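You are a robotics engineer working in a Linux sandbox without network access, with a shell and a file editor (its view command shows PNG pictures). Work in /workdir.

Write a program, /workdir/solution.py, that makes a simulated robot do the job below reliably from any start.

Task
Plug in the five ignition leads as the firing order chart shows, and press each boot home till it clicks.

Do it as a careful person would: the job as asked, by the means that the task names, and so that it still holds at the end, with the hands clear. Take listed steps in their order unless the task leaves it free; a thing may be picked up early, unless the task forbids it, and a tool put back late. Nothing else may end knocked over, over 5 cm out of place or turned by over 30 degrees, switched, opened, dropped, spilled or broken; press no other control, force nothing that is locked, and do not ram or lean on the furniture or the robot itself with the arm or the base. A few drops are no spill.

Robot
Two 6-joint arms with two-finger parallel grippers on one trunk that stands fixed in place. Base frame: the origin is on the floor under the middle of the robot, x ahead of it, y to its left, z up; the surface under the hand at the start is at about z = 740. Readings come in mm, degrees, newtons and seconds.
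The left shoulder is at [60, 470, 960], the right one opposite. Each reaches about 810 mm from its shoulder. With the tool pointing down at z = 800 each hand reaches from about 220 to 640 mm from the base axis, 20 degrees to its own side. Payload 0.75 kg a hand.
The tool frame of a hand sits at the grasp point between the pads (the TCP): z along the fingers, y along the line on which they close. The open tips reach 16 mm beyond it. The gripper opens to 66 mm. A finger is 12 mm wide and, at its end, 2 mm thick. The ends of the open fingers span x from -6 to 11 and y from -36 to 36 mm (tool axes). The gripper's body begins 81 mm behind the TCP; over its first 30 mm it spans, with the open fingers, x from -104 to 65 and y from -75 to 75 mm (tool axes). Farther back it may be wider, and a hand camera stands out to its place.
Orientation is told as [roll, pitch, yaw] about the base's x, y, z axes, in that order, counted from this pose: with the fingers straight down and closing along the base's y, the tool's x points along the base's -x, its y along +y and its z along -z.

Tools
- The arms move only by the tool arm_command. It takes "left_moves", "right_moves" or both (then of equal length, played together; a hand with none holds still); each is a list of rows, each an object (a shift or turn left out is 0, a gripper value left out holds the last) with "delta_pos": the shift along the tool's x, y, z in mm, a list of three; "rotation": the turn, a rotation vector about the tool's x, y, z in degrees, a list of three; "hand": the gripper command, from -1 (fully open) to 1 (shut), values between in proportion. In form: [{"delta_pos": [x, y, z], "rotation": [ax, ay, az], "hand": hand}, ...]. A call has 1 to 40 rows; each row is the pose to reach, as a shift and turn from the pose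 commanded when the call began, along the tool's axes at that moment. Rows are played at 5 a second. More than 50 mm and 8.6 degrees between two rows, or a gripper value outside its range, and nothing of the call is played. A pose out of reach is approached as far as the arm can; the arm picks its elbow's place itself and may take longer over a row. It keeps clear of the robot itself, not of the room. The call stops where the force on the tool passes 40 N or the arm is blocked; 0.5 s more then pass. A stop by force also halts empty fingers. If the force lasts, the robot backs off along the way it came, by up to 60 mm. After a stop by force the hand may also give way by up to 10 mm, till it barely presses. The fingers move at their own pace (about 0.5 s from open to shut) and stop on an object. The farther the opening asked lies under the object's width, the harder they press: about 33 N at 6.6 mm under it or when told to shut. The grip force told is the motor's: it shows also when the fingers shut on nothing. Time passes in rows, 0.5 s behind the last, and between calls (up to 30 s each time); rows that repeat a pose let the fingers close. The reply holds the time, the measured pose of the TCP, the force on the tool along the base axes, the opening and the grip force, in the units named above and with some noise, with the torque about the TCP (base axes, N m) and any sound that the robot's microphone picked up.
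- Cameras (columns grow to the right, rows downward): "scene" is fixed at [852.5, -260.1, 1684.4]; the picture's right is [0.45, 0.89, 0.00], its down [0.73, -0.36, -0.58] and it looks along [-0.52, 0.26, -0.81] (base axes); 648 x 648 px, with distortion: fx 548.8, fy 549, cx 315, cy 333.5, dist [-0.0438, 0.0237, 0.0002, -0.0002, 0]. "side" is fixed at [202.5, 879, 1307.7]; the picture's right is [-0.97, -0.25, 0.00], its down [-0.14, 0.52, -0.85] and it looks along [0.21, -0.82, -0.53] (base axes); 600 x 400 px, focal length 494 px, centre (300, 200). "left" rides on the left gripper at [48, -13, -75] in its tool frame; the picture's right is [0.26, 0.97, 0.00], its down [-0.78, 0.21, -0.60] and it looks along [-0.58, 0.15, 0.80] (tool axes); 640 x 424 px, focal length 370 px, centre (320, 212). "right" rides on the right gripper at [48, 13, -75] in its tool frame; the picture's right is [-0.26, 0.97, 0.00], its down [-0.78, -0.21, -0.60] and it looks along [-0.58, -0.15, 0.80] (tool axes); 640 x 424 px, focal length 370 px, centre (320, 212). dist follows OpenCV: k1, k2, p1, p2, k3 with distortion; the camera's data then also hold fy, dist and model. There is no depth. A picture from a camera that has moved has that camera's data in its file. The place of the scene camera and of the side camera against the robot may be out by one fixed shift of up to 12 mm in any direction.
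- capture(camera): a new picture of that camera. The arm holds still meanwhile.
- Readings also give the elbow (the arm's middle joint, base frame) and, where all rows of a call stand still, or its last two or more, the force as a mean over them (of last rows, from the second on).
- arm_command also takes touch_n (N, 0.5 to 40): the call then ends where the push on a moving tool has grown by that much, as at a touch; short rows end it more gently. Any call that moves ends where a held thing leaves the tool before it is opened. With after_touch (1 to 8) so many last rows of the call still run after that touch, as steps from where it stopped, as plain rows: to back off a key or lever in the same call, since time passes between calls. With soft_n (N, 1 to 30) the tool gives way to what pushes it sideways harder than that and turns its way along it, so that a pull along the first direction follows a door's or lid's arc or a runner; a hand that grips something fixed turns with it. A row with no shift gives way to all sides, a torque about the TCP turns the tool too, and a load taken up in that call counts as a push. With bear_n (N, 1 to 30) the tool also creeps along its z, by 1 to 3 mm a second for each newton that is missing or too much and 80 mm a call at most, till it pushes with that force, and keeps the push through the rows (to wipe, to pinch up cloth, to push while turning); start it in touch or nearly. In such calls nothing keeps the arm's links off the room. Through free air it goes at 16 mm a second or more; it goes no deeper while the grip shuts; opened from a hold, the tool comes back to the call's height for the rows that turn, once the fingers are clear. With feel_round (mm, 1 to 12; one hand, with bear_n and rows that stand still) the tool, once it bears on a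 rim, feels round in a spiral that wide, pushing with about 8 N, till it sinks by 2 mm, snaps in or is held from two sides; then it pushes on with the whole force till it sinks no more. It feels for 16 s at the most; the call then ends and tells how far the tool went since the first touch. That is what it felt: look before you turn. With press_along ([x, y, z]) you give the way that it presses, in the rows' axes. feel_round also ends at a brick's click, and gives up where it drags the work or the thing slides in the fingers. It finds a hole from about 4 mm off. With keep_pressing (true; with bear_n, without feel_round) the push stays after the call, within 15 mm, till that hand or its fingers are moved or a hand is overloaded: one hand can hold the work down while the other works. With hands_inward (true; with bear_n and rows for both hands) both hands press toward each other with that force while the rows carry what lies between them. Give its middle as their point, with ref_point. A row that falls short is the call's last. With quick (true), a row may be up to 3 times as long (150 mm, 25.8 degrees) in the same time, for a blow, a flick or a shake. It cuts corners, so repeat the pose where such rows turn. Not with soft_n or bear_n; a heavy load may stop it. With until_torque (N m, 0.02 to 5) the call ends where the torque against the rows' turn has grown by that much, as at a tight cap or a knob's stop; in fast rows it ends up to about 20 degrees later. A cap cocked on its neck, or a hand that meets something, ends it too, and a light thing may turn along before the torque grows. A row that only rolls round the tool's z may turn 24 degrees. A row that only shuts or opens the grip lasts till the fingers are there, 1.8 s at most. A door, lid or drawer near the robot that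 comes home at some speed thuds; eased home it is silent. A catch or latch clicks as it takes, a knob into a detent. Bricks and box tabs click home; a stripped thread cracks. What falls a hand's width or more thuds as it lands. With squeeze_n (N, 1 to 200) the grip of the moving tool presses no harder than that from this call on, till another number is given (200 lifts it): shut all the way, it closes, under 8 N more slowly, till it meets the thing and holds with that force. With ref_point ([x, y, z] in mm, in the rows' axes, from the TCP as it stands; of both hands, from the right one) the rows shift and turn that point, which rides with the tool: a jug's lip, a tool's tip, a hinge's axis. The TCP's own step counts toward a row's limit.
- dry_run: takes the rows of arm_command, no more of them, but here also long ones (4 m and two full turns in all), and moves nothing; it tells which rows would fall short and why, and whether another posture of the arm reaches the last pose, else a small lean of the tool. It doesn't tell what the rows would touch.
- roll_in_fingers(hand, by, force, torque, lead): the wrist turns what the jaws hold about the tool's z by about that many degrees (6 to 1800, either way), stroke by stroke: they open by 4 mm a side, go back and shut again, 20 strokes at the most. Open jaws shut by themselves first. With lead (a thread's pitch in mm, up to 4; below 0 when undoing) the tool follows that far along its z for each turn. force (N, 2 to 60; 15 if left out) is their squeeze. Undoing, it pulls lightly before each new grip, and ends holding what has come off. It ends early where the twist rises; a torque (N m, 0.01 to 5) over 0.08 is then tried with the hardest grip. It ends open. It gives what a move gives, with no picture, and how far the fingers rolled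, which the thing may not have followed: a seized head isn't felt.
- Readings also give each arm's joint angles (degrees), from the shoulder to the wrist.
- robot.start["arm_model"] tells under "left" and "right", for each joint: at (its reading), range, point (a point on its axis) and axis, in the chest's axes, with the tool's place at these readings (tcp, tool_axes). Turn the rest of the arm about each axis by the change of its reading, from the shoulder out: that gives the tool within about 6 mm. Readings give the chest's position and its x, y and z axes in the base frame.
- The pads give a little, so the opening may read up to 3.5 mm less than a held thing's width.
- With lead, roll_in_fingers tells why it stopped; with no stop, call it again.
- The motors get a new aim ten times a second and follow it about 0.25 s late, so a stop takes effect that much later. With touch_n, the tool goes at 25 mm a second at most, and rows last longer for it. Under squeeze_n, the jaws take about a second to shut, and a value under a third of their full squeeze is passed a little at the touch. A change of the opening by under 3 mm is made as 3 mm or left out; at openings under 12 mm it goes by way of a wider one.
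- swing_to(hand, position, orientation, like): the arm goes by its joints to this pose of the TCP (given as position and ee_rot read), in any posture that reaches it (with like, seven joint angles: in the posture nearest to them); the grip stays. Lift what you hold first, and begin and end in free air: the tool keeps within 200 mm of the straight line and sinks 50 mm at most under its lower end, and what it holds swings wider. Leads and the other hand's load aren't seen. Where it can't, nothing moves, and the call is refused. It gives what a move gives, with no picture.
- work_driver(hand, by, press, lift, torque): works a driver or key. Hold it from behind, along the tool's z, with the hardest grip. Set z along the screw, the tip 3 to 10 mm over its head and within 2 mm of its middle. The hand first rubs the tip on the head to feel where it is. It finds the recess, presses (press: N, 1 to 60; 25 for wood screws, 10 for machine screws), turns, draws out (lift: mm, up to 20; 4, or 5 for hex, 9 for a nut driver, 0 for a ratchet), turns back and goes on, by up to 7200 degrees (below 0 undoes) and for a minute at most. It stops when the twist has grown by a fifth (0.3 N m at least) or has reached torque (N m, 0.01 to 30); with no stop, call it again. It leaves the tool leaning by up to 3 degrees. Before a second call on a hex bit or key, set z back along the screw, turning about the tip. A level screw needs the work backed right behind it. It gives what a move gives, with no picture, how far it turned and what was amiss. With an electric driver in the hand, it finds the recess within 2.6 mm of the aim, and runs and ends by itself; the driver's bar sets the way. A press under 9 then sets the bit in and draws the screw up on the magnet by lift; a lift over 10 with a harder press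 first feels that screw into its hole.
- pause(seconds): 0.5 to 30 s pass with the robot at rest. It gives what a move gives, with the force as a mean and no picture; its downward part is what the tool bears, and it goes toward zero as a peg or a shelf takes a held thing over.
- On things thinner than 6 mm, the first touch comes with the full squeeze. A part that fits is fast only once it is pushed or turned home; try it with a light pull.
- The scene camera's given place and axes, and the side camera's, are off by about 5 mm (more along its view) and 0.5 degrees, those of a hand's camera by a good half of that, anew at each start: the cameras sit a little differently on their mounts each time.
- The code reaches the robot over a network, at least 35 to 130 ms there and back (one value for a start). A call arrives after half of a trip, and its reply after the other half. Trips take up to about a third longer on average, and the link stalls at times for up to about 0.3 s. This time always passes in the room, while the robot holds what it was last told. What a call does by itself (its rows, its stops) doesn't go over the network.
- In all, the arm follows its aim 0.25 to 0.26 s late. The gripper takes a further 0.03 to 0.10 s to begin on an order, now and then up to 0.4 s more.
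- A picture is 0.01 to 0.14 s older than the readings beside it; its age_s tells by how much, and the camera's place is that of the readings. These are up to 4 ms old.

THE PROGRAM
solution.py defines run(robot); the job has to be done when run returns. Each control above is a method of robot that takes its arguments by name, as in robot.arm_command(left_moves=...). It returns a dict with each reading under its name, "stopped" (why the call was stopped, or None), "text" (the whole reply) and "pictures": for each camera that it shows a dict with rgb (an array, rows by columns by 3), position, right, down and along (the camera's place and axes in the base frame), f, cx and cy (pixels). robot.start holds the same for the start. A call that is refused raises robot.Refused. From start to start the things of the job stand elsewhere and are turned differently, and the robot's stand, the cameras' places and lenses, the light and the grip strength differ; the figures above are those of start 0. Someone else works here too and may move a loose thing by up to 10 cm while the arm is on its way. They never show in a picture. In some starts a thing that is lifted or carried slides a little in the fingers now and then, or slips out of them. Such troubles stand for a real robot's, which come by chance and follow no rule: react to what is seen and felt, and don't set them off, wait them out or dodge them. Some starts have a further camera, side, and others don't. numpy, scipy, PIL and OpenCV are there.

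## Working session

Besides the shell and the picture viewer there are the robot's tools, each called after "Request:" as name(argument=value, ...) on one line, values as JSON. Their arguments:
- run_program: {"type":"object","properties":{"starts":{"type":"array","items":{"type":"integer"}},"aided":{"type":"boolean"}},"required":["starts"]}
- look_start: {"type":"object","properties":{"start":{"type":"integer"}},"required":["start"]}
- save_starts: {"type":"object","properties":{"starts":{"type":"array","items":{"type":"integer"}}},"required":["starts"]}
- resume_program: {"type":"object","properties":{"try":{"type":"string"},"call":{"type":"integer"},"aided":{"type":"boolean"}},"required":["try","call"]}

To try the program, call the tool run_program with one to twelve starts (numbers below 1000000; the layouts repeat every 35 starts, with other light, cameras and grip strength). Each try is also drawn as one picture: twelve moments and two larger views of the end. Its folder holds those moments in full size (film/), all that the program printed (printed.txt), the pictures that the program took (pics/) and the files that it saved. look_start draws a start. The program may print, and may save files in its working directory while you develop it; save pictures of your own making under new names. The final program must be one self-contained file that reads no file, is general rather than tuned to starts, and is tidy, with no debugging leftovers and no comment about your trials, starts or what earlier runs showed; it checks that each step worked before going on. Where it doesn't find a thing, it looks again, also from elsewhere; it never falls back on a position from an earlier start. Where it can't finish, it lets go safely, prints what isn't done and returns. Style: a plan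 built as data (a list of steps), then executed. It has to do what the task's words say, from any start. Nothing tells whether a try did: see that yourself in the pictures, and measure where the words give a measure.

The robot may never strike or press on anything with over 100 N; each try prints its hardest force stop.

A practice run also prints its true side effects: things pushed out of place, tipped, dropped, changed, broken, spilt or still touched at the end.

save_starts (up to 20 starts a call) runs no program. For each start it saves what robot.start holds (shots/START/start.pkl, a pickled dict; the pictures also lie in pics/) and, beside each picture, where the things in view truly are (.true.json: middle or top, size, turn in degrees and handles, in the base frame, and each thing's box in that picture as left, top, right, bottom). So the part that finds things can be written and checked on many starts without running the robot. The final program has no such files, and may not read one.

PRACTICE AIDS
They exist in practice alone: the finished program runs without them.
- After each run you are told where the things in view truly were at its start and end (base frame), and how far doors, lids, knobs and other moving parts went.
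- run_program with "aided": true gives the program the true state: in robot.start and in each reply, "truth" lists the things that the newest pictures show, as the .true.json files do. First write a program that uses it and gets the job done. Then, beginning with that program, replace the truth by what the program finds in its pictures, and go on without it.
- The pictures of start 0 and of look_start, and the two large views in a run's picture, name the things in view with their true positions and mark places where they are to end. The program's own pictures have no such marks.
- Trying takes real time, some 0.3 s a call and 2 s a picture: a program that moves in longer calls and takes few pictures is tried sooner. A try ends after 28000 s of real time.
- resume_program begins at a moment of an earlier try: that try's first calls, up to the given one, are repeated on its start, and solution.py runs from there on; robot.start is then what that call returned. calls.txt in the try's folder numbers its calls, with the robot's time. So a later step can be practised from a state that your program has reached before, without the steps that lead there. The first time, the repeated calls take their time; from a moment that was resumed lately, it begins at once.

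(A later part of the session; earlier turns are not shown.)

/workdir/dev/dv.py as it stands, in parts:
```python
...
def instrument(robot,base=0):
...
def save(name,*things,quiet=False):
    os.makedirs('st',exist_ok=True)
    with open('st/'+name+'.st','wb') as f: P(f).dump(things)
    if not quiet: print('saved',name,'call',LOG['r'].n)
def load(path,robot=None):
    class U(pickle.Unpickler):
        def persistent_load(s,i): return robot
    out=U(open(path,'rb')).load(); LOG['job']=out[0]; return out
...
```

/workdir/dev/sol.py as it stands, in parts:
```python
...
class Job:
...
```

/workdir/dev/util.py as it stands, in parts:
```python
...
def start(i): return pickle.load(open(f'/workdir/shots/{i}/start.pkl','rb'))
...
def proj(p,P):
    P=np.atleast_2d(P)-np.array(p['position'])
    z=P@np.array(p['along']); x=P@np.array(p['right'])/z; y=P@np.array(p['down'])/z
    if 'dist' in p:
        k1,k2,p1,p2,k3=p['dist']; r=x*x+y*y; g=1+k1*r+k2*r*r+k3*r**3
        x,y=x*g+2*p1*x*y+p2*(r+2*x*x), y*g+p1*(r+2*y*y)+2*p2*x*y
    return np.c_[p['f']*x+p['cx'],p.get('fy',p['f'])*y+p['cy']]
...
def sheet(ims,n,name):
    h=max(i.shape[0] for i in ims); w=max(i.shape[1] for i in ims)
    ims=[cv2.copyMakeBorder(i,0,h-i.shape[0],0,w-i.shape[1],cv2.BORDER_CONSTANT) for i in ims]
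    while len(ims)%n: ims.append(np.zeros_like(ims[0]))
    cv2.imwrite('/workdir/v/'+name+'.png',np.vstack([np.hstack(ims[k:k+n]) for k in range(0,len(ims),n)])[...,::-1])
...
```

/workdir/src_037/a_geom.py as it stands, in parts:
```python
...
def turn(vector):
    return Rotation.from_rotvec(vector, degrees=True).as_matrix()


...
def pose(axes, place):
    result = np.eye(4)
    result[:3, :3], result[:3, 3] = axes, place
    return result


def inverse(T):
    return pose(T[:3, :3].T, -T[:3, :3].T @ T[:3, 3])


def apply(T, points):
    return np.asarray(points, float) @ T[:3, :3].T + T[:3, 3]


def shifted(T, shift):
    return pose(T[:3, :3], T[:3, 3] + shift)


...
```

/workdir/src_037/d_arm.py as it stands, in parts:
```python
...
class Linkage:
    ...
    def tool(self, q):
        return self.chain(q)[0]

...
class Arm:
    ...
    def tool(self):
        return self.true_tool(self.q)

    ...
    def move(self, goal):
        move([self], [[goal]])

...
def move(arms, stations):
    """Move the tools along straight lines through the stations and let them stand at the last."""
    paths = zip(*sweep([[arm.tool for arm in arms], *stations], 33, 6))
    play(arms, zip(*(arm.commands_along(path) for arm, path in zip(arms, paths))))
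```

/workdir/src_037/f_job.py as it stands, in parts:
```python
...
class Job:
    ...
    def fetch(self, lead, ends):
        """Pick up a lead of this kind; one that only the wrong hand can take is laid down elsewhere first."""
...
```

View /workdir/v/a.png

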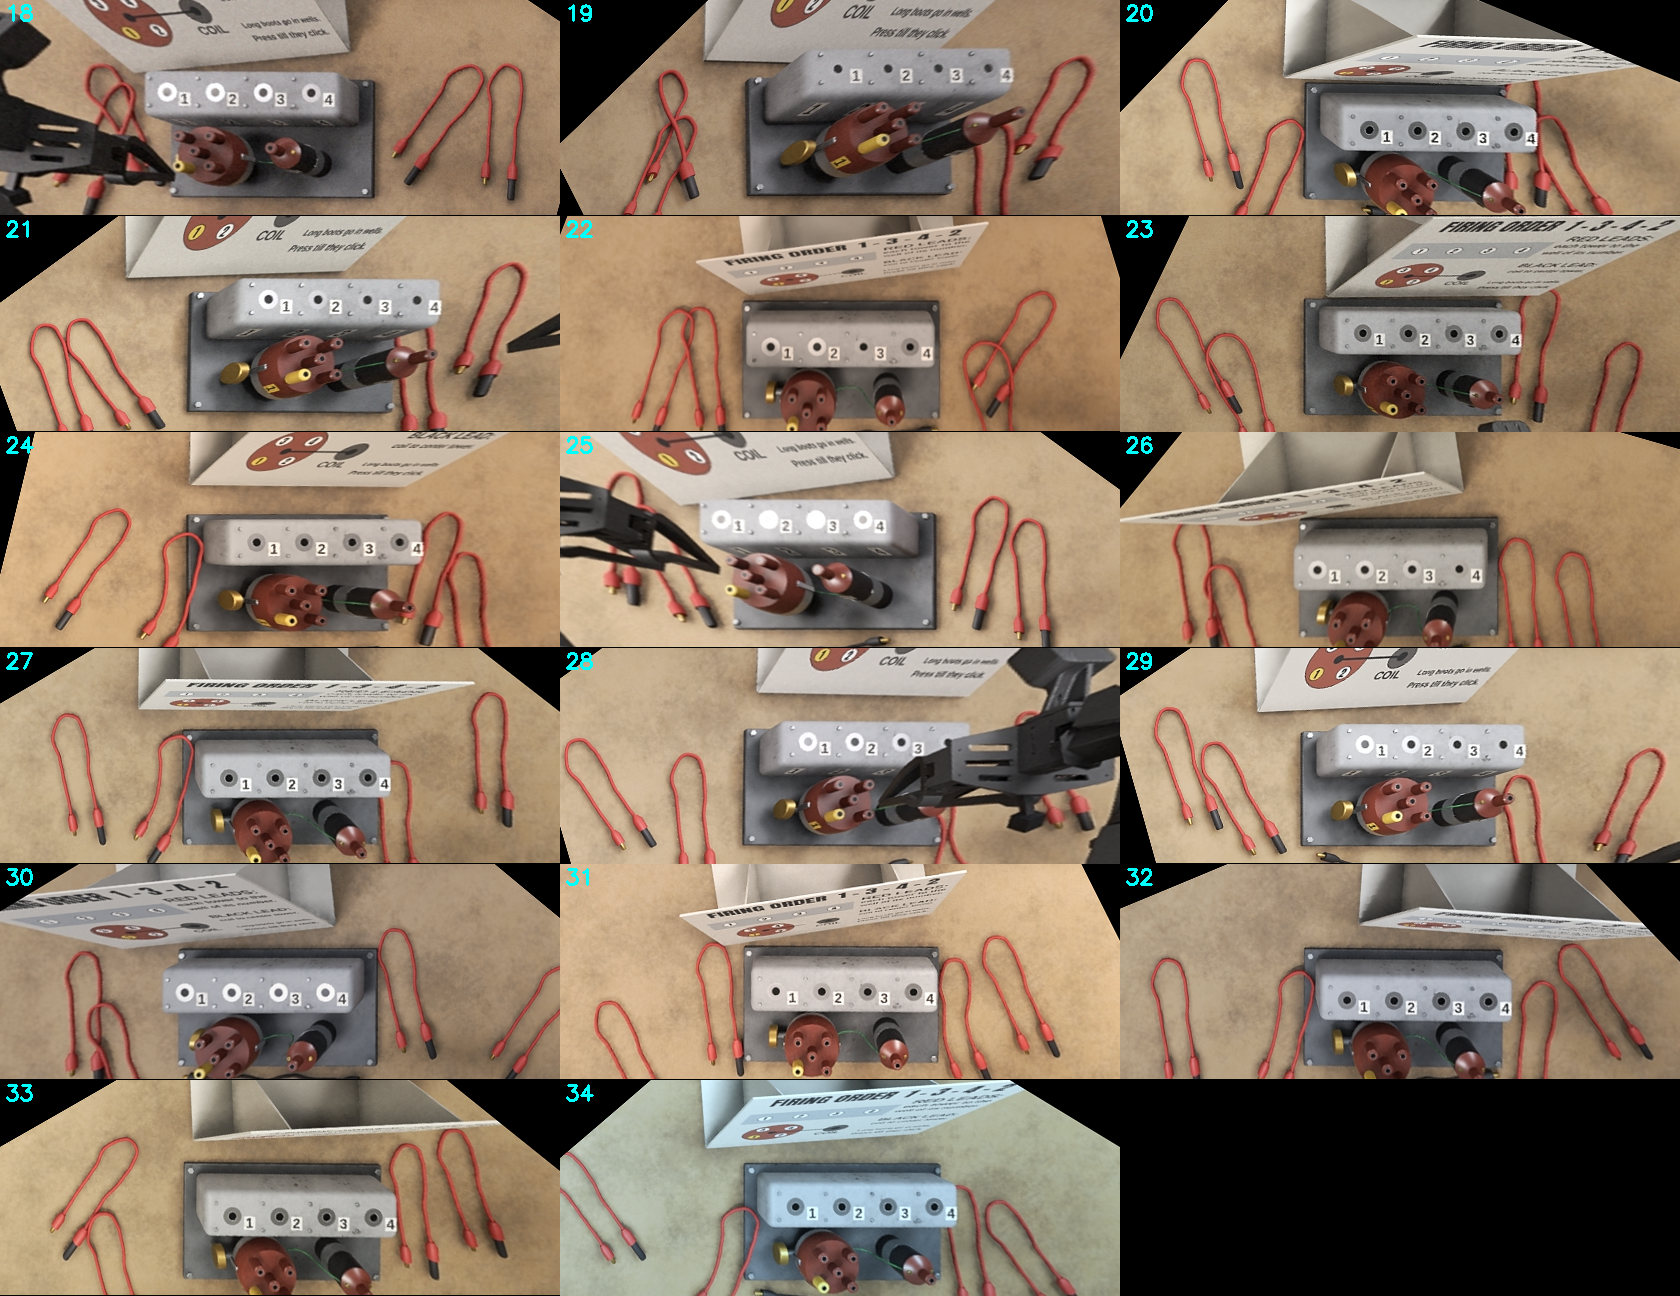

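```bash
cd /workdir/dev; cat > t32.py <<'E'
import util, numpy as np, pickle, sol, cv2, sys, glob, json
B=pickle.load(open('bases.pk','rb'))
ims=[]
for i,c in ((17,[170,235,5]),(23,[175,-325,5])):
    s=util.start(i); E=B[i]; P=sol.apply(sol.inverse(E),c)
    for n,p in s['pictures'].items():
        u=util.proj(p,P)[0]; print(i,n,u,p['rgb'].shape)
        h,w=p['rgb'].shape[:2]
        if 0<u[0]<w and 0<u[1]<h:
            im=np.pad(p['rgb'],((60,60),(60,60),(0,0)))[int(u[1]):int(u[1])+120,int(u[0]):int(u[0])+120]
            ims.append(cv2.resize(im,None,fx=4,fy=4,interpolation=cv2.INTER_CUBIC))
for f,u in (('037_start52/film/00_0s.png',(355,305)),('037_start58/film/00_0s.png',(392,335))):
    im=cv2.imread('../runs/'+f)[...,::-1]
    im=np.pad(im,((40,40),(40,40),(0,0)))[u[1]:u[1]+80,u[0]:u[0]+80]
    ims.append(cv2.resize(im,None,fx=6,fy=6,interpolation=cv2.INTER_CUBIC))
util.sheet(ims,3,'a')
E
python3 t32.py; ls ../runs/037_start52/pics | head; cat sv.py
```

```text
17 scene [524.24349723 330.34894326] (648, 648, 3)
17 right [806.87998385 139.592795  ] (424, 640, 3)
17 left [388.86137679 250.31389028] (424, 640, 3)
17 side [162.01021319 274.78959027] (400, 600, 3)
23 scene [126.12750244 274.92122193] (648, 648, 3)
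23 right [250.64171435 247.14248687] (424, 640, 3)
23 left [-153.79972611  133.93348332] (424, 640, 3)
23 side [436.65684624 258.82231949] (400, 600, 3)
000_left.json
000_left.png
000_right.json
000_right.png
000_scene.json
000_scene.png
000_side.json
000_side.png
007_left.json
007_left.png
import sys; from dv import *; from util import sheet
d='/workdir/runs/'+sys.argv[1]; V=views(d); k=float(sys.argv[3]) if len(sys.argv)>3 else .7
idx=eval('np.r_['+sys.argv[2]+']')
ims=[]
for i in idx:
    im=cv2.resize(V[i][2],None,fx=k,fy=k,interpolation=cv2.INTER_AREA); cv2.putText(im,str(V[i][0]),(4,18),0,.6,(255,255,0),2); ims.append(im)
sheet(ims,min(len(ims),max(2,int(2.3/k))),'a')
```

View /workdir/v/a.png

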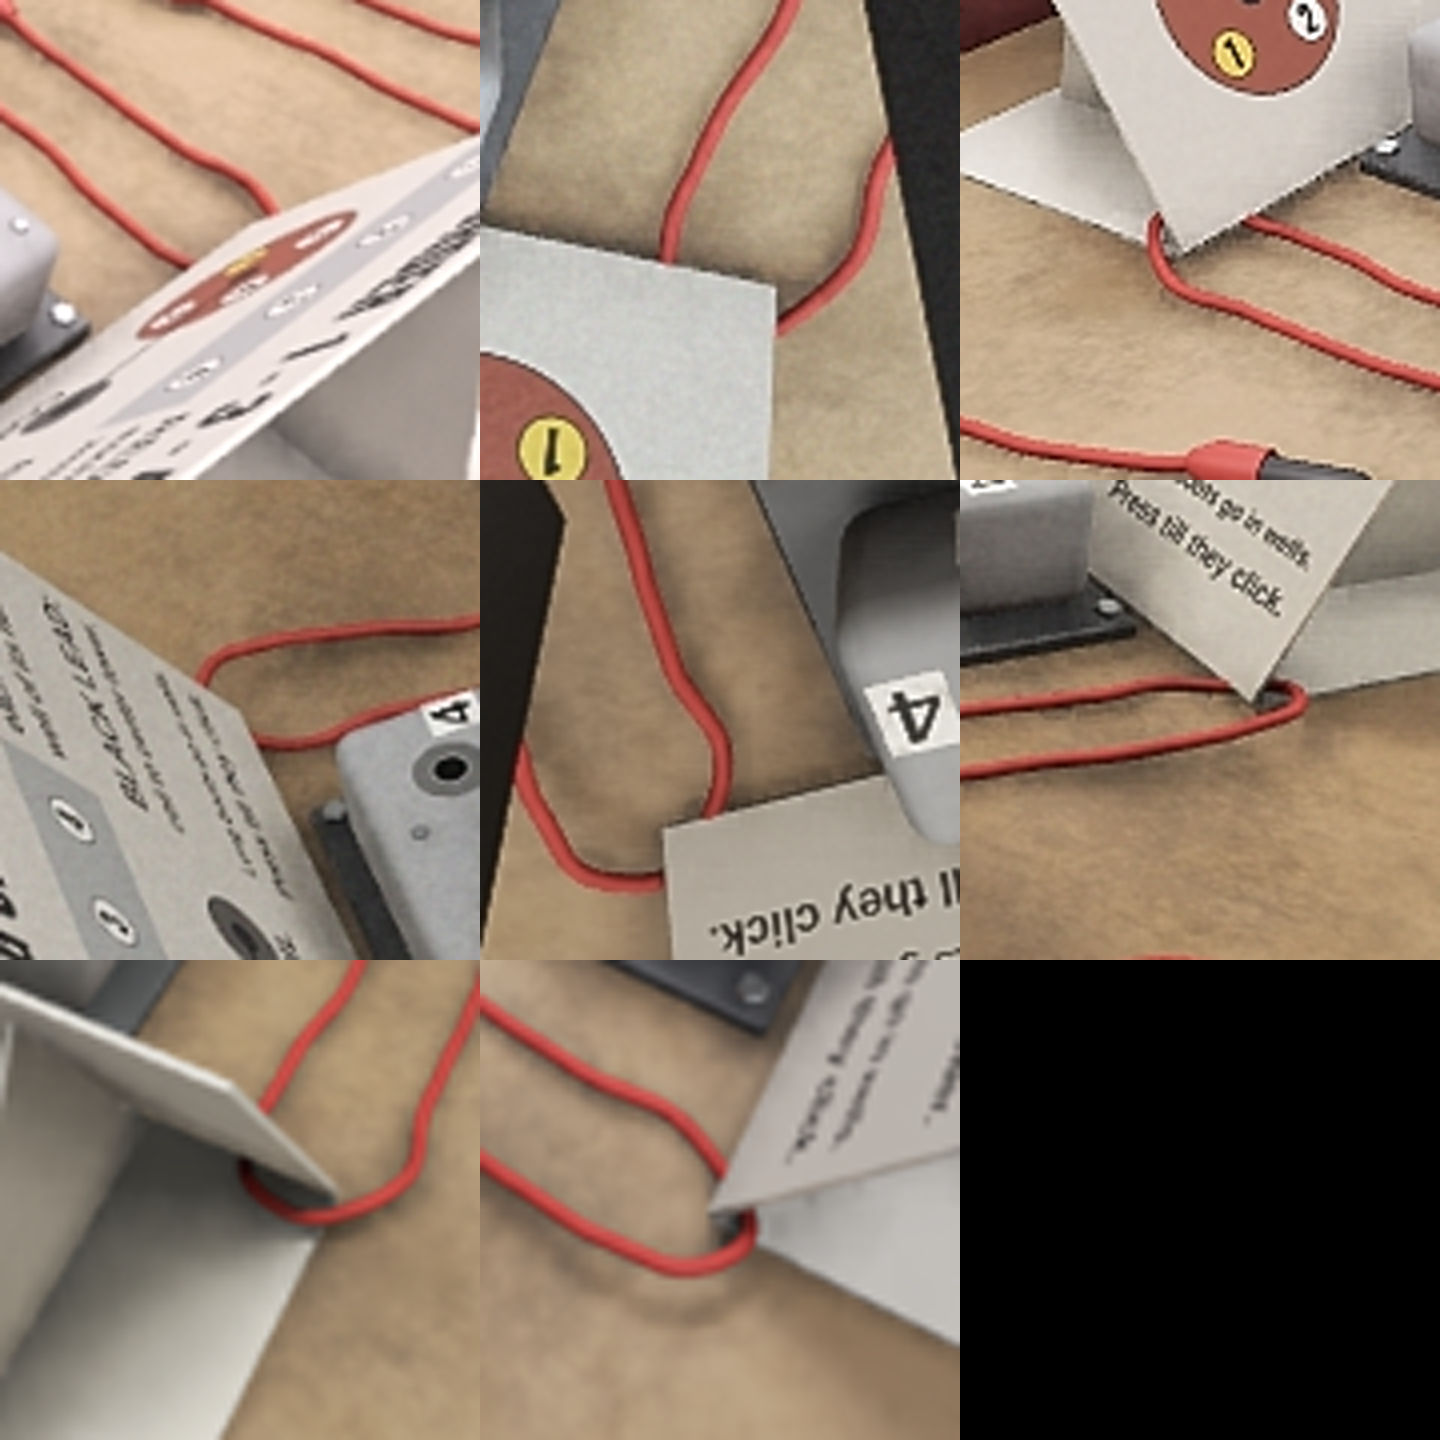

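```bash
cd /workdir/dev; sed -n 108,182p ../runs/037_start58/log.txt | cut -c1-200 | grep -v "push\|^sides"; cat dv.py
```

```text
route ['right'] 1 0 153.79
v26@132 standing 22.52 [ 0.4 0.91 0. -0.94 1.25 -0.99] 120 0.68
width 16.4
  [149 arm_command] {'heard': 'snap'}
route ['right'] 1 0 139.80
== red lead 4 fetch call 153 t=274 cpu=28
route ['right'] 1 0 48.59
v27@155 survey right 40 [(1.0, 1.0, [ -27.32, -331.63, 8.52])]
route ['right'] 1 0 68.55
v28@157 refind [-1.32 0.06 -0. -0.62 2.09 -0.1 ] [1.0]
v29@162 refind [-0.52 -0.04 -0. 0.35 0.14 -0.26] [0.98]
grasp Grasp(angle=np.int64(49), roll=0, bite=7.5, opening=34.0)
width 16.5
== red lead 4 join call 166 t=294 cpu=29
route ['right'] 1 0 247.26
route ['right'] 1 0 84.13
route ['right'] 1 62 210.49
route ['left'] 1 0 110.60
v30@172 hang [(0.36, [-73. , 59.43, 66.21], [ 0.04, 0.24, -0.97])]
route ['left'] 1 0 43.42
v31@174 hang []
route ['left'] 1 39 96.62
v32@176 hang [(0.47, [-81.94, 60.75, 67.56], [ 0.18, 0.26, -0.95])]
hang offset [ 196.9 14.77 -288.24]
route ['right'] 1 0 45.30
route ['left'] 1 0 35.92
v33@180 hang [(1.0, [-153.39, -21.28, 134.58], [-0.24, 0.43, -0.87])]
route ['left'] 1 39 94.22
v34@182 hang [(0.96, [-152.67, -20.51, 134.66], [-0.26, 0.41, -0.88])]
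hang offset [ 191.98 51.83 -287.59]
route ['left'] 1 0 40.88
v35@184 refind [ 0.25 0.34 -0. 0.64 -0.96 0.24] [1.0]
v36@186 refind [ 0.49 0.25 -0. 0.89 -3.57 0.64] [0.94]
v37@188 refind [-0. 0.1 -0. -0.08 -3.5 0.03] [0.88]
width 15.5
== red lead 4 approach call 189 t=341 cpu=35
v38@190 hold right [-5.2 -0.32 0. 0.18 2.28 0.52] 0.81 [88, 38, 45, 87, 33, 49] 16.4
ways well 4 [(90.0, 0, 0.74), (76.0, 0, 0.74), (68.0, 0, 0.74)] 54.20 8.53 -19.43
v39@191 hold left [-0.42 0.02 -0. -0.2 -4.39 1.08] 0.69 [67, 66, 33, 66, 67, 60] 15.5
ways tower 4 [(1.0, 0, 0.87), (-7.0, 0, 0.86), (-11.0, 0, 0.86)] 60.42 4.48 -20.49
route ['right', 'left'] 1 122 183.74
== red lead 4 plug call 192 t=350 cpu=38
v40@194 hold left [-3.1 -0.25 0.01 -0.21 0.8 0.56] 0.53 [50, 52, 31, 32, 32, 49] 15.4
engine [-0.15 -0.03 0.02 0.19 -0.2 -0.61] 82 0.37 [ 0.44 -0.23 0.02]
  [207 arm_command] {'heard': 'snap'}
pressed tower 4 [0. 0. 0.] [ 0.7 0.15 -14.38] [ 0.63 0.33 -14.38] snap
route ['left'] 1 0 177.86
== red lead 4 press_home call 211 t=378 cpu=39
== red lead 4 plug call 211 t=378 cpu=39
  [213 arm_command] {'stopped': 'stopped in row 3 (right hand): the force on the tool passed its limit at 40 N (the readings are from after the stop); the commanded pose is now the measured one'}
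red lead 4: the right arm was stopped: stopped in row 3 (right hand): the force on the tool passed its limit at 40 N (the readings are from after the stop); the commanded pose is now the measured one
== the hands clear_hands call 214 t=382 cpu=39
"""Development helpers: logs, saved views and saved states."""
import sol, rec, pickle, copy, time, traceback, io, sys, os, re
from sol import *
LOG={'n':0,'base':0}
def fmt(x):
    return re.sub(r'np\.float(?:64|32)\(([^)]*)\)',r'\1',re.sub(r'array\((\[[^)]*\])\)',r'\1',re.sub(r'(\d\.\d\d)\d+',r'\1',re.sub(r' +',' ',str(x)))))
def instrument(robot,base=0):
    out=sys.stdout; rec.tolog(); r=rec.Rec(robot); r.n=base; f=open('V.pk','wb'); look=Arm.look; LOG['r']=r; LOG['out']=out
    def look2(a):
        v=look(a); pickle.dump((LOG['n'],a.name,v.rgb,v.pose,a.tool,a.width,a.hold if a.boot else None,a.boot and tuple(a.boot),a.tan,v.focal,v.centre),f); f.flush()
        print(f'v{LOG["n"]}@{r.n}',end=' '); LOG['n']+=1; return v
    Arm.look=look2
    def note(*w):
        if w[0]=='==':
            if r.last.get('time',0)>1900 and w[2]=='clear_hands': raise Cap
            w+=(f'call {r.n} t={r.last.get("time",0):.0f} cpu={time.process_time():.0f}',)
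            if LOG.get('job') and LOG['job'].arms: save(f's{r.n}',LOG['job'],quiet=True)
        print(*[fmt(x) for x in w])
    sol.note=note
    init=Job.__init__
    def init2(s,robot): init(s,robot); LOG['job']=s
    Job.__init__=init2
    return r
class P(pickle.Pickler):
    def persistent_id(s,o): return 'robot' if isinstance(o,rec.Rec) else None
def save(name,*things,quiet=False):
    os.makedirs('st',exist_ok=True)
    with open('st/'+name+'.st','wb') as f: P(f).dump(things)
    if not quiet: print('saved',name,'call',LOG['r'].n)
def load(path,robot=None):
    class U(pickle.Unpickler):
        def persistent_load(s,i): return robot
    out=U(open(path,'rb')).load(); LOG['job']=out[0]; return out
def views(d):
    out=[]
    with open(d+'/V.pk','rb') as f:
        while True:
            try: out.append(pickle.load(f))
            except Exception: return out
def truth(r,tag=''):
    t=r.capture(camera='scene').get('truth') or []
    print(tag,[(x['name'].split()[0][0]+x['name'].split()[1][0],x['centre'],x.get('tilt')) for x in t if 'boot' in x['name']])
class Cap(BaseException): pass
def full(robot):
    robot=instrument(robot)
    try: sol.run(robot)
    except Cap: print('capped: time')
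    except Exception: traceback.print_exc(file=sys.stdout); save('crash',LOG['job'])
def resume(robot,run,call):
    """Go on from a saved step."""
    robot=instrument(robot,call); job,=load(f'/workdir/runs/{run}/st/s{call}.st',robot)
    prep=sol.Job; sol.Job=lambda robot: job; ex=sol.execute
    sol.execute=lambda steps: None if steps[0].topic in('the engine','the left arm','the right arm') or (steps[0].topic=='the order' and job.order) else (setattr(sol,'Job',prep),ex(steps))[1]
    try: sol.run(robot)
    except Exception: traceback.print_exc(file=sys.stdout); sol.Job=prep; save('crash',job)
```

```bash
cd /workdir/dev; python3 sv.py 037_start58 '27,28,29,30,31,32,33,34,38' .7
```

```text
(no output)
```

View /workdir/v/a.png

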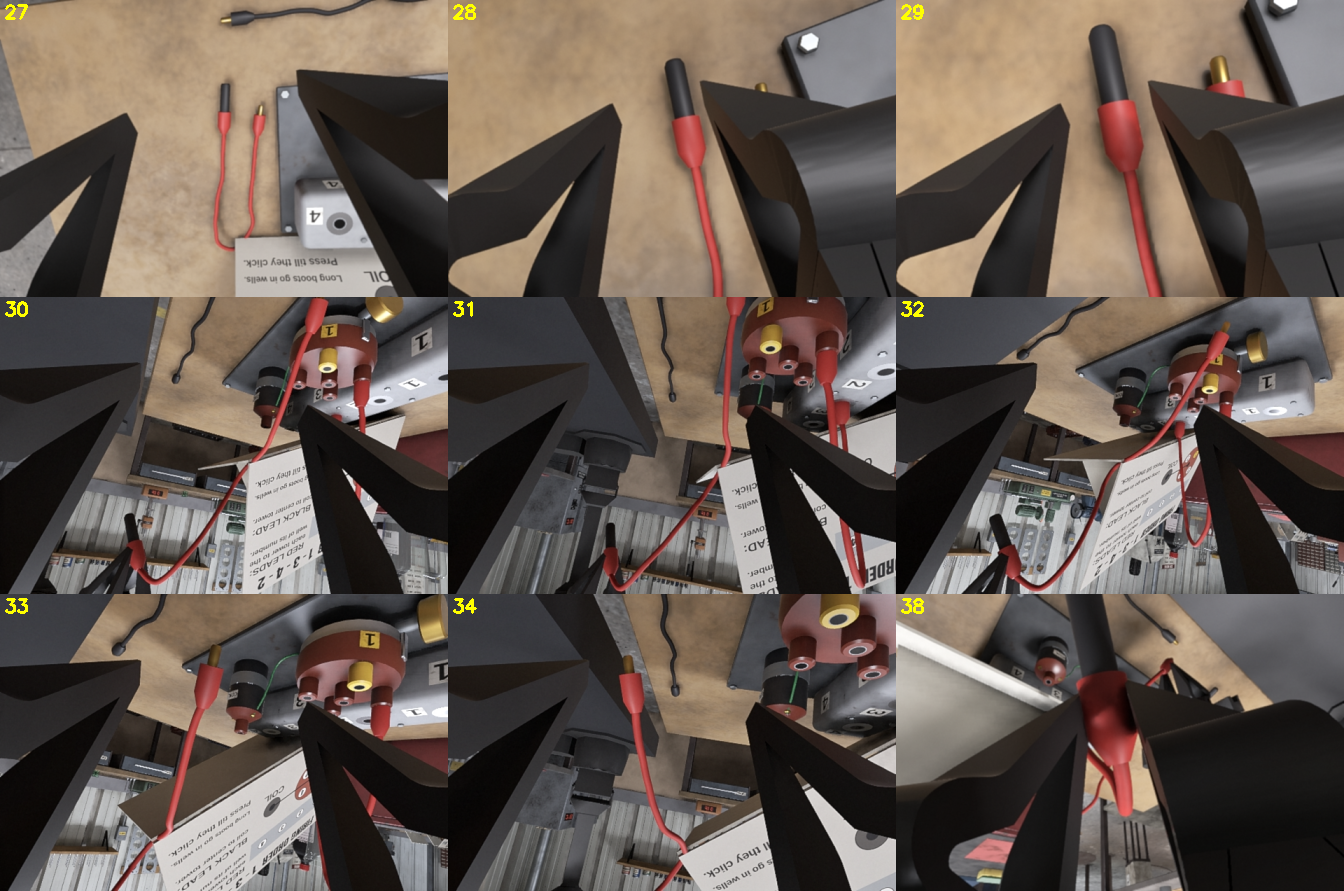

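```bash
cd /workdir; sed -n 153,170p runs/037_start58/calls.txt | cut -c1-150; sed -n 224,237p runs/037_start52/calls.txt | cut -c1-150; cat dev/devsol.py; cat solution.py; cat src/c_view.py
```

```text
153 274.3 s arm_command
154 277.0 s arm_command
155 277.1 s capture
156 280.3 s arm_command
157 280.4 s capture
158 282.1 s arm_command
159 283.5 s arm_command
160 285.1 s arm_command
161 286.5 s arm_command
162 286.6 s capture
163 288.1 s arm_command
164 289.6 s arm_command
165 291.4 s arm_command
166 293.6 s arm_command
167 296.4 s arm_command
168 300.1 s arm_command
169 305.8 s arm_command
170 307.4 s pause
224 392.7 s arm_command
225 392.8 s capture
226 396.1 s arm_command
227 396.2 s capture
228 397.9 s arm_command
229 399.3 s arm_command
230 400.7 s arm_command
231 400.7 s capture
232 402.2 s arm_command
233 404.0 s arm_command
234 406.3 s arm_command
235 408.9 s arm_command
236 413.4 s arm_command
237 419.2 s arm_command
import sys; sys.path.insert(0,'/workdir/dev')
from dv import *
def run(robot): full(robot)
import sys; sys.path.insert(0,'/workdir/dev')
from dv import *
def run(robot):
    plug=Job.plug; short=int(robot.start['left_position'][0]*10)%2
    def forced(job,arm):
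        end=job.ends[arm]
        if not job.done and (end.boot is LONG or short): job.ends[arm]=end._replace(stop_short=20 if end.boot is LONG else 3.5)
        return plug(job,arm)
    forced.__name__='plug'; Job.plug=forced
    full(robot)
# ------------------------------------------------------------------ pictures

def given_pose(picture):
    return pose(squared_up(np.c_[picture["right"], picture["down"], picture["along"]]), picture["position"])


class View:
    """A picture, with its camera's pose in the engine's frame."""

    def __init__(self, picture, camera, tan=None):
        self.pose, self.tan = camera, tan
        self.rgb = np.ascontiguousarray(picture["rgb"])
        self.focal = np.array([picture["f"], picture.get("fy", picture["f"])])
        self.centre = np.array([picture["cx"], picture["cy"]]) - 0.5
        self.distortion = np.array(picture.get("dist", np.zeros(5)), float)
        self.covered = np.zeros(self.rgb.shape[:2], np.uint8)
        soft = cv2.GaussianBlur(self.rgb.astype(np.float32), (0, 0), 0.7)
        # brightness, redness, yellowness
        self.tones = np.dstack([soft.sum(2) + 60, 4 * (soft[..., 0] - soft[..., 1]), 4 * (soft[..., 1] - soft[..., 2])])

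    @property
    def eye(self):
        return self.pose[:3, 3]

    @cached_property
    def hues(self):
        """Red over green, green over blue and brightness, as logarithms."""
        logs = np.log(cv2.GaussianBlur(self.rgb.astype(np.float32), (0, 0), 0.6) + 8)
        return np.dstack([logs[..., 0] - logs[..., 1], logs[..., 1] - logs[..., 2], logs.mean(2)])

    def table_hues(self):
        """The hues at places where the bare table should show."""
        points = np.mgrid[-140:141:10, -400:301:10, 0:1].reshape(3, -1).T.astype(float)
        points = points[(PLATE.distance(points) > 12) & ~hidden(points, self.eye, ENGINE.solids)]
        pixels = self.project(points)
        return self.sample(pixels, self.hues)[self.shows(pixels)]

    @cached_property
    def colours(self):
        """How red, black and brass each pixel is, judged against the table's tan."""
        red, yellow, light = np.moveaxis(self.hues - self.tan, -1, 0)
        redness = ramp(red, 0.22, 0.45)
        black = np.maximum(ramp(-light, 0.1, 0.35) * ramp(-yellow - red, 0.05, 0.17), ramp(-light, 0.9, 1.3))
        brass = ramp(yellow, 0.08, 0.25)
        return {"red": redness, "brass": brass * (1 - redness), "black": black * (1 - redness) * (1 - brass)}

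    def project(self, points, camera=None):
        local = apply(inverse(self.pose if camera is None else camera), points)
        flat = local[..., :2] / np.maximum(local[..., 2:], 1.0)
        r2 = np.minimum((flat ** 2).sum(-1, keepdims=True), 2.0)
        k1, k2, _, _, k3 = self.distortion
        return flat * (1 + r2 * (k1 + r2 * (k2 + r2 * k3))) * self.focal + self.centre

    def rays(self, pixels):
        bent = flat = (np.asarray(pixels, float) - self.centre) / self.focal
        k1, k2, _, _, k3 = self.distortion
        for _ in range(4):
            r2 = (flat ** 2).sum(-1, keepdims=True)
            flat = bent / (1 + r2 * (k1 + r2 * (k2 + r2 * k3)))
        return unit(np.concatenate([flat, np.ones_like(flat[..., :1])], -1) @ self.pose[:3, :3].T)

    def on_level(self, pixels, z):
        """Where the rays of these pixels meet the level z."""
        rays = self.rays(pixels)
        return self.eye + rays * (z - self.eye[2]) / np.minimum(rays[..., 2:], -1e-3)

    def shows(self, pixels, border=3):
        """Which pixels lie in the picture and are not covered."""
        size = np.array(self.covered.shape[::-1])
        u, v = np.moveaxis(np.clip(np.round(pixels), 0, size - 1).astype(int), -1, 0)
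        return ((pixels > border) & (pixels < size - 1 - border)).all(-1) & (self.covered[v, u] == 0)

    def cover(self, points, margin=4):
        """Mark the convex body round these points as standing in the way."""
        hull = cv2.convexHull(np.clip(self.project(points), -5000, 5000).astype(np.int32))
        cv2.fillConvexPoly(self.covered, hull, 1)
        cv2.polylines(self.covered, [hull], True, 1, 2 * margin)

    def sample(self, pixels, image=None):
        flat = np.asarray(pixels, np.float32).reshape(-1, 2)
        image = self.tones if image is None else image
        padded = np.pad(flat, ((0, -len(flat) % 256), (0, 0))).reshape(-1, 256, 2)
        values = cv2.remap(image, padded, None, cv2.INTER_LINEAR, borderMode=cv2.BORDER_REPLICATE)
        return values.reshape(-1, *image.shape[2:])[:len(flat)].reshape(*np.shape(pixels)[:-1], *image.shape[2:])

    def edge_pixels(self, points, tangents, camera=None):
        """Pixels and normals of model edges; a circle's normals point outward."""
        pixels = self.project(points, camera)
        along = unit(self.project(points + 0.1 * tangents, camera) - pixels)
        return pixels, np.c_[-along[:, 1], along[:, 0]]

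    def nearest_edges(self, pixels, normals, reach, strength, colours=None):
        """Seek along each normal for an edge, best one that borders on the given colour: its pixel and trust."""
        steps = np.arange(-reach - 0.5, reach + 0.75, 0.5)
        lines = pixels[:, None] + steps[:, None] * normals[:, None]
        tones = np.mean([self.sample(lines + k * normals[:, None, ::-1] * [1, -1]) for k in (-1, 0, 1)], axis=0)
        rise, steps = strength(tones[:, 2:] - tones[:, :-2]) / tones[..., :1].mean(1), steps[1:-1]
        peaks = 1.0 * (rise[:, 1:-1] >= rise[:, 2:]) * (rise[:, 1:-1] > rise[:, :-2])
        for colour in set(() if colours is None else colours):
            sides = [self.sample(lines[:, 2:-2] + k * normals[:, None], self.colours[colour]) for k in (-1.5, 1.5)]
            peaks *= np.where(colours[:, None] == colour, 0.3 + 0.7 * ramp(np.maximum(*sides), 0.1, 0.6), 1)
        merit = peaks * np.sqrt(np.maximum(rise[:, 1:-1], 0)) * np.exp(-1.4 * (steps[1:-1] / reach) ** 2)
        each, best = np.arange(len(rise)), merit.argmax(1)
        a, b, c = (rise[each, best + k] for k in range(3))
        offset = steps[best + 1] + 0.25 * np.clip((a - c) / np.minimum(a - 2 * b + c, -1e-9), -1, 1)
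        return pixels + offset[:, None] * normals, np.clip((b - 0.012) / 0.05, 0, 1) * peaks[each, best]

    def edge_maps(self, blur):
        """How strongly an edge runs through each pixel, for eight directions of its normal."""
        gx, gy = (cv2.Sobel(self.tones, -1, *order) / 8 / self.tones[..., :1] for order in ((1, 0), (0, 1)))
        across = [np.minimum(norm(gx * np.float32(np.cos(a)) + gy * np.float32(np.sin(a))) / 0.08, 1)
                  for a in np.arange(8) * np.pi / 8]
        return np.array([cv2.GaussianBlur(across[k] - 0.7 * across[k - 4], (0, 0), blur) * (self.covered == 0)
                         for k in range(8)])


def direction_bins(normals):
    return np.round(np.arctan2(normals[:, 1], normals[:, 0]) * 8 / np.pi).astype(int) % 8


Fit = namedtuple("Fit", "pose information count share")


def fit_engine(view, camera, reaches, stiffness=1.0):
    """The camera pose near the given one at which the engine's edges meet those of the picture."""
    prior, x = np.diag([0.5, 0.5, 0.5, 0.05, 0.05, 0.05]) * stiffness, np.zeros(6)
    for reach in reaches:
        now = camera @ nudge(x)
        points, tangents, dark = ENGINE.outline(now[:3, 3])
        pixels, normals = view.edge_pixels(points, tangents, now)
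        seen = view.shows(pixels)
        if seen.sum() < 30:
            return Fit(camera, np.zeros((6, 6)), 0, 0)
        points, normals, dark = points[seen], normals[seen], dark[seen]
        found, trust = view.nearest_edges(pixels[seen], normals, reach,
                                          lambda g: np.where(dark[:, None], g[..., 0], norm(g)))
        for _ in range(3):
            miss, J = slopes(lambda v: ((view.project(points, camera @ nudge(v)) - found) * normals).sum(1), x)
            weight = trust / (1 + (miss / max(0.6, reach / 4)) ** 2) ** 2
            information = J.T @ (weight[:, None] * J)
            x = x - np.linalg.solve(information + prior, J.T @ (weight * miss) + prior @ x)
    return Fit(camera @ nudge(x), information, weight.sum(), weight.mean())


def seek_engine_from_hand(view):
    """Fit the engine in a picture whose camera pose may be out by centimetres and several degrees."""
    reach, fits = 48, []  # in steps of three pixels
    maps = np.pad(view.edge_maps(2.5)[:, 1::3, 1::3], ((0, 0), (reach, reach), (reach, reach)))
    for shifts in ((0,), (-14, 0, 14), (-42, -28, -14, 0, 14, 28, 42)):
        guesses = []
        for shift in product(shifts, shifts, (-18, 0, 18)):
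            place = view.pose @ nudge([0, 0, 0, *shift])
            outline = ENGINE.outline(place[:3, 3])[:2]
            for roll in (-9, -6, -3, 0, 3, 6, 9):
                camera = place @ nudge([0, 0, roll, 0, 0, 0])
                pixels, normals = view.edge_pixels(*outline, camera)
                seen = ((pixels > 0) & (pixels < 2 * view.centre - 3)).all(1)
                votes = np.zeros((2 * reach + 1,) * 2, np.float32)
                for (u, v), k in zip((pixels[seen] / 3).astype(int), direction_bins(normals[seen])):
                    votes += maps[k, v:v + 2 * reach + 1, u:u + 2 * reach + 1]
                dv, du = np.degrees(np.subtract(np.unravel_index(votes.argmax(), votes.shape), reach) * 2.7 / view.focal)
                guesses.append((votes.max(), camera @ nudge([dv, -du, 0, 0, 0, 0])))
        guesses.sort(key=lambda guess: -guess[0])
        fits += [fit_engine(view, camera, (14, 10, 7, 5, 3, 2, 2)) for _, camera in guesses[:4 + len(shifts)]]
        best = max(fits, key=lambda fit: fit.count)
        if best.share > 0.42:
            break
    return best


def seek_engine_on_table(picture):
    """Search the table in a fixed camera's picture: the engine's pose in the base frame, and the fit."""
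    view = View(picture, given_pose(picture))
    maps, best = view.edge_maps(1.2), (-np.inf, None)
    size = np.array(maps.shape[:0:-1])
    places = np.mgrid[250:600:4, -250:300:4, TABLE_Z:TABLE_Z + 1].reshape(3, -1).T
    for yaw in (0, -4, 4, -8, 8):
        middle = pose(turn(Z * yaw), places.mean(0))
        points, tangents, _ = ENGINE.outline(apply(inverse(middle), view.eye))
        points, tangents = points[::3] @ middle[:3, :3].T, tangents[::3] @ middle[:3, :3].T
        bins = direction_bins(view.edge_pixels(points + middle[:3, 3], tangents)[1])
        votes = np.zeros(len(places))
        for point, k in zip(points, bins):
            u, v = np.clip(np.round(view.project(places + point)), 0, size - 1).astype(int).T
            votes += maps[k, v, u] / len(points)
        if votes.max() > best[0]:
            best = votes.max(), pose(middle[:3, :3], places[votes.argmax()])
    fit = fit_engine(view, inverse(best[1]) @ view.pose, (4, 3, 2, 2))
    return view.pose @ inverse(fit.pose), fit


def fit_boot(view, boot, guess, doubt, reach=3.0):
    """The boot's pose near the guess; doubt tells how far off that may be (turns and shifts, its own axes)."""
    prior, x = np.diag(1 / np.array(doubt, float) ** 2), np.zeros(6)
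    widest = np.clip(reach * view.focal[0] / norm(guess[:3, 3] - view.eye), 3, 24)
    for reach in [*np.round(np.geomspace(widest, 2, 3 + int(widest / 5))), 2]:
        now = guess @ nudge(x)
        points, tangents = boot.outline(apply(inverse(now), view.eye))
        pixels, normals = view.edge_pixels(points, tangents, inverse(now) @ view.pose)
        seen = view.shows(pixels)
        if seen.sum() < 10:
            return Fit(guess, prior, 0, 0)
        points, normals = points[seen], normals[seen]
        colours = np.where(points[:, 2] > 0.1, boot.pin_colour, boot.colour)
        found, trust = view.nearest_edges(pixels[seen], normals, reach, norm, colours)
        for _ in range(3):
            miss, J = slopes(lambda v: ((view.project(apply(guess @ nudge(v), points)) - found) * normals).sum(1), x)
            weight = trust / (1 + (miss / max(0.8, reach / 3)) ** 2) ** 2 * (2 / reach) ** 2
            information = J.T @ (weight[:, None] * J) + prior
            x = x - np.linalg.solve(information, J.T @ (weight * miss) + prior @ x)
    return Fit(guess @ nudge(x), information, weight.sum(), weight.mean())


def likeness(view, boot, places, ways):
    """How well the colours bear out boots that lie at these places and point these ways (0 to 1)."""
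    sight = unit(places - view.eye)
    across = unit(np.cross(ways, sight))

    def share(colour, offsets, heights, glints=0):
        u, h = np.array(list(product(offsets, heights)), float).T
        pixels = view.project(places[:, None] + u[:, None] * across[:, None] + h[:, None] * ways[:, None])
        values = np.where(view.shows(pixels, 0), view.sample(pixels, view.colours[colour]), 0.3)
        return np.sort(values.reshape(-1, len(offsets), len(heights)), axis=1)[:, glints:].mean((1, 2))

    r, p = boot.radius, boot.pin_radius
    body = (share(boot.colour, r * np.array([-0.7, 0.7]), (-3, -10, -18))
            + share(boot.colour, r * np.array([-0.35, 0, 0.35]), (-3, -10, -18), 1)) / 2
    neck = share(boot.colour, (-1.5, 1.5), (-26, -33, -40), 1)
    pin = share(boot.pin_colour, p * np.array([-0.6, 0, 0.6]), (0.45 * boot.pin, 0.8 * boot.pin), 1)
    spills = (share(boot.colour, (-1.35 * r, 1.35 * r), (-4, -16)) + share(boot.colour, (-8, 8), (-36,)),
              share(boot.pin_colour, (-p - 3, p + 3), (0.75 * boot.pin,)) + share(boot.pin_colour, (0,), (boot.pin + 5,)))
    # Much of the background is dark, so black beside a boot tells little against it.
    spill = sum(s * (0.1 if colour == "black" else 0.25) for s, colour in zip(spills, (boot.colour, boot.pin_colour)))
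    return body ** 1.5 * np.sqrt(neck * pin) * (1 - spill) ** 1.5 * (np.abs((ways * sight).sum(1)) < 0.9)


def blobs(view, colour):
    """The middles of the patches of one colour, each with half its width in pixels."""
    mask = (view.colours[colour] > 0.5) & (view.covered == 0)
    width = cv2.GaussianBlur(ndimage.distance_transform_edt(ndimage.binary_closing(mask)), (0, 0), 1)
    rows, columns = np.nonzero((width > 1.2) & (width == ndimage.maximum_filter(width, 7)))
    return zip(np.c_[columns, rows], width[rows, columns])


def directions(spacing, tilts):
    """Unit vectors round the compass at these angles below the level."""
    return np.array([turn(Z * heading) @ turn(Y * tilt) @ X for tilt in tilts
                     for heading in np.arange(0, 360, spacing / max(np.cos(np.radians(tilt)), 0.01))])


LYING, HANGING = directions(6, [0]), directions(12, [42, 54, 66, 78, 90])
ANY_WAY = directions(12, [-40, -20, 0, 20, 40, 60, 78])
DEPTHS = np.geomspace(80, 700, 45)


class Sighting(namedtuple("Sighting", "boot pose score view")):
    @property
    def middle(self):
        return apply(self.pose, -10 * Z)


def crossed(sightings):
    """The frame of a boot from several sightings, each of them unsure of its distance and its slant."""
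    sums = np.zeros((2, 3, 4))
    for sighting in sightings:
        ray, way = sighting.middle - sighting.view.eye, sighting.pose[:3, 2]
        normal = unit(np.cross(ray, way))
        sums[0] += (np.eye(3) - 0.99 * np.outer(ray, ray) / (ray @ ray)) @ np.c_[np.eye(3), sighting.middle] / (ray @ ray)
        sums[1] += (np.outer(normal, normal) + 0.1 * np.eye(3)) @ np.c_[np.eye(3), way] / (ray @ ray)
    middle, way = (np.linalg.solve(rows[:, :3], rows[:, 3]) for rows in sums)
    return boot_pose(middle + 10 * unit(way), way)


def agree(a, b):
    """Whether two sightings from different sides are of the same boot."""
    middle = apply(crossed([a, b]), -10 * Z)
    return (max(angle_between(middle - s.view.eye, s.middle - s.view.eye) for s in (a, b)) < 0.7
            and angle_between(a.pose[:3, 2], b.pose[:3, 2]) < 25)


def trace_cable(sightings):
    """Points along the first stretch of a boot's cable, followed in the pictures that show the boot."""
    boot, frame = sightings[0].boot, crossed(sightings)
    bends = np.unique([size * np.array(way) for size in (0.13, 0.33) for way in product((-1, 0, 1), repeat=3)], axis=0)
    paths, totals = apply(frame, [[boot.tail + 8 * Z, boot.tail]]), np.zeros(1)
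    for _ in range(26):
        before = unit(paths[:, -1] - paths[:, -2])[:, None]
        ways = unit(before + bends)
        points, likely = paths[:, -1:] + 8 * ways, 1
        for view in (sighting.view for sighting in sightings):
            across = 6.5 * unit(np.cross(ways, points - view.eye))
            left, middle, right = (view.sample(view.project(points + side * across), view.colours[boot.colour])
                                   for side in (-1, 0, 1))
            likely = likely * np.where(view.shows(view.project(points)), ramp(middle - (left + right) / 2, -0.1, 0.7), 0.4)
        totals = (totals[:, None] + likely - 2 * norm(ways - before) ** 2).ravel()
        # Of the paths that end alike, only the best is followed further.
        order, points = np.argsort(-totals)[:4000], points.reshape(-1, 3)
        best = order[np.sort(np.unique(np.round(points[order] / 2), axis=0, return_index=True)[1])[:300]]
        paths, totals = np.concatenate([paths[best // len(bends)], points[best, None]], axis=1), totals[best]
    return paths[0, 1:]


def sight_boot(view, boot, guess, doubt, reach=3.0):
    """Fit a boot and score it by its colours and edges (0 to 1)."""
    fit = fit_boot(view, boot, guess, doubt, reach)
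    colours = likeness(view, boot, fit.pose[None, :3, 3], fit.pose[None, :3, 2])[0]
    return Sighting(boot, fit.pose, colours * ramp(fit.share, 0.2, 0.8), view)


def spot_boots(view, boot, ways, allowed):
    """The boots that point one of these ways and lie at allowed places, best first."""
    guesses = []
    for colour, radius, height in ((boot.colour, boot.radius, -11), (boot.pin_colour, boot.pin_radius, boot.pin / 2)):
        for pixel, width in blobs(view, colour):
            ray = view.rays(pixel)
            points = view.on_level(pixel[None], boot.radius) if ways is LYING else view.eye + DEPTHS[:, None] * ray
            size = width * ((points - view.eye) @ view.pose[:3, 2]) / view.focal[0] / radius
            points = points[(size > (0.3 if colour == "brass" else 0.6)) & (size < 1.6) & (norm(points - view.eye) < 750)]
            points = points[allowed(points)] if len(points) else points
            if len(points):
                shifts = (-8, -4, 0, 4, 8) if height > 10 else (-4, 0, 4)
                k, w, h = (index.ravel() for index in np.meshgrid(range(len(points)), range(len(ways)), shifts))
                places = points[k] - ways[w] * (height + h)[:, None]
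                scores = likeness(view, boot, places, ways[w])
                # One picture tells little about the slant along the line of sight, so keep a guess for each.
                slants = np.round(3 * ways[w] @ ray)
                for best in ((scores * (slants == slant)).argmax() for slant in set(slants)):
                    if scores[best] > max(0.25, 0.7 * scores.max()):
                        guesses.append(Sighting(boot, boot_pose(places[best], ways[w[best]]), scores[best], view))

    def alike(a, b):
        return norm(unit(a.middle - view.eye) - unit(b.middle - view.eye)) * norm(a.middle - view.eye) < 12

    tried, found = [], []
    doubt = [4, 15, 1, 3, 3, 3] if ways is LYING else [15, 15, 1, 20, 20, 20]
    for guess in sorted(guesses, key=lambda g: -g.score):
        same = [other for other in tried if alike(guess, other)]
        if len(same) < 6 and all(angle_between(guess.pose[:3, 2], other.pose[:3, 2]) > 10 for other in same):
            tried.append(guess)
    for sighting in sorted((sight_boot(view, boot, guess.pose, doubt) for guess in tried), key=lambda s: -s.score):
        if sighting.score > 0.22 and not any(alike(sighting, other) for other in found):
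            found.append(sighting)
    return found
```

```bash
cd /workdir; cat > solution.py <<'E'
import sys; sys.path.insert(0,'/workdir/dev')
from dv import *
def chart(r,job,tag):
    rep=r.capture(camera='scene'); t=rep.get('truth') or []
    for x in t:
        if 'chart' in x['name']: print(tag, {k:x[k] for k in x if k in('centre','turn','turn_deg','yaw','tilt')}, np.round(apply(job.arms[0].base,x['centre'])), [k for k in x])
def run(robot):
    robot=instrument(robot,153); job,=load('/workdir/runs/037_start58/st/s153.st',robot)
    lead,ends=next((l,e) for l,e in job.order if l.name=='red lead 4')
    chart(robot,job,'before')
    close=Job.close
    class Got(Exception): pass
    def c2(j,end,hold): close(j,end,hold); raise Got
    Job.close=c2
    try: job.fetch(lead,ends)
    except Got: pass
    Job.close=close
    arm=job.arms[1]; save('held',job)
    T=shifted(arm.tool,25*Z); C=np.array([175,-325,0.]); arm.move(T)
    for a in (30,60,80):
        M=pose(turn(Z*a),C-turn(Z*a)@C); G=M@T
        G=pose(turn(Z*a*0.5)@T[:3,:3],G[:3,3]); arm.move(G); print(a,arm.tool[:3,3],arm.force); chart(robot,job,a)
    for k in range(1,6):
        arm.move(shifted(G,[-4*k,-25*k,0])); print(k,arm.tool[:3,3],arm.force); chart(robot,job,k)
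E
```

```text
(no output)
```

Request:
resume_program(try="037_start58", call=153, aided=true)

```text
start 58: the program crashed; ended at 297 s after 17 calls; force stops 0; side effects: spark lead b is still touched; picture: runs/038_start58/film.png
truly, at the start (base frame, mm): red ignition lead middle [476.0, 381.0, 744.0]; red short boot middle [355.0, 344.0, 748.0], turned 119.0 degrees; red long boot middle [369.0, 293.0, 749.0], turned 118.0 degrees; red ignition lead middle [408.0, 282.0, 745.0]; red short boot middle [288.0, 266.0, 748.0], turned 103.0 degrees; red long boot middle [288.0, 213.0, 749.0], turned 102.0 degrees; red ignition lead middle [496.0, -314.0, 747.0]; red short boot middle [378.0, -271.0, 748.0], turned 80.0 degrees; red long boot middle [358.0, -319.0, 749.0], turned 83.0 degrees; red ignition lead middle [389.0, -480.0, 744.0]; red short boot middle [278.0, -419.0, 748.0], turned 73.0 degrees; red long boot middle [251.0, -466.0, 749.0], turned 72.0 degrees; black ignition lead middle [240.0, -135.0, 744.0]; black short boot middle [239.0, 22.0, 748.0], turned 0.0 degrees; black short boot middle [241.0, -292.0, 748.0], turned -180.0 degrees; firing order chart middle [667.0, -108.0, 873.0], turned -89.0 degrees
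truly, at the end (base frame, mm): red ignition lead middle [476.0, 381.0, 744.0]; red short boot middle [355.0, 344.0, 748.0], turned 119.0 degrees; red long boot middle [369.0, 293.0, 749.0], turned 118.0 degrees; red ignition lead middle [408.0, 282.0, 745.0]; red short boot middle [288.0, 266.0, 748.0], turned 103.0 degrees; red long boot middle [288.0, 213.0, 749.0], turned 102.0 degrees; red ignition lead middle [549.0, -350.0, 756.0]; red short boot middle [378.0, -272.0, 748.0], turned 79.0 degrees; red long boot middle [515.0, -508.0, 779.0], turned 109.0 degrees; red ignition lead middle [479.0, -29.0, 953.0]; red short boot middle [425.0, 36.0, 843.0], turned 37.0 degrees; red long boot middle [508.0, -93.0, 811.0], turned 82.0 degrees; black ignition lead middle [240.0, -135.0, 744.0]; black short boot middle [239.0, 22.0, 748.0], turned 0.0 degrees; black short boot middle [241.0, -292.0, 748.0], turned -180.0 degrees; firing order chart middle [669.0, -103.0, 873.0], turned -89.0 degrees
Traceback (most recent call last):
  File "solution.py", line 22, in run
    G=pose(turn(Z*a*0.5)@T[:3,:3],G[:3,3]); arm.move(G); print(a,arm.tool[:3,3],arm.force); chart(robot,job,a)
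                                            ~~~~~~~~^^^
  File "/workdir/dev/sol.py", line 964, in move
    move([self], [[goal]])
    ~~~~^^^^^^^^^^^^^^^^^^
  File "/workdir/dev/sol.py", line 1009, in move
    play(arms, zip(*(arm.commands_along(path) for arm, path in zip(arms, paths))))
    ~~~~^^^^^^^^^^^^^^^^^^^^^^^^^^^^^^^^^^^^^^^^^^^^^^^^^^^^^^^^^^^^^^^^^^^^^^^^^^
  File "/workdir/dev/sol.py", line 1003, in play
    arms[0].call("arm_command", **moves)
    ~~~~~~~~~~~~^^^^^^^^^^^^^^^^^^^^^^^^
  File "/workdir/dev/sol.py", line 838, in call
    raise Trouble(trouble)
sol.Trouble: the right arm was stopped: out of reach
```

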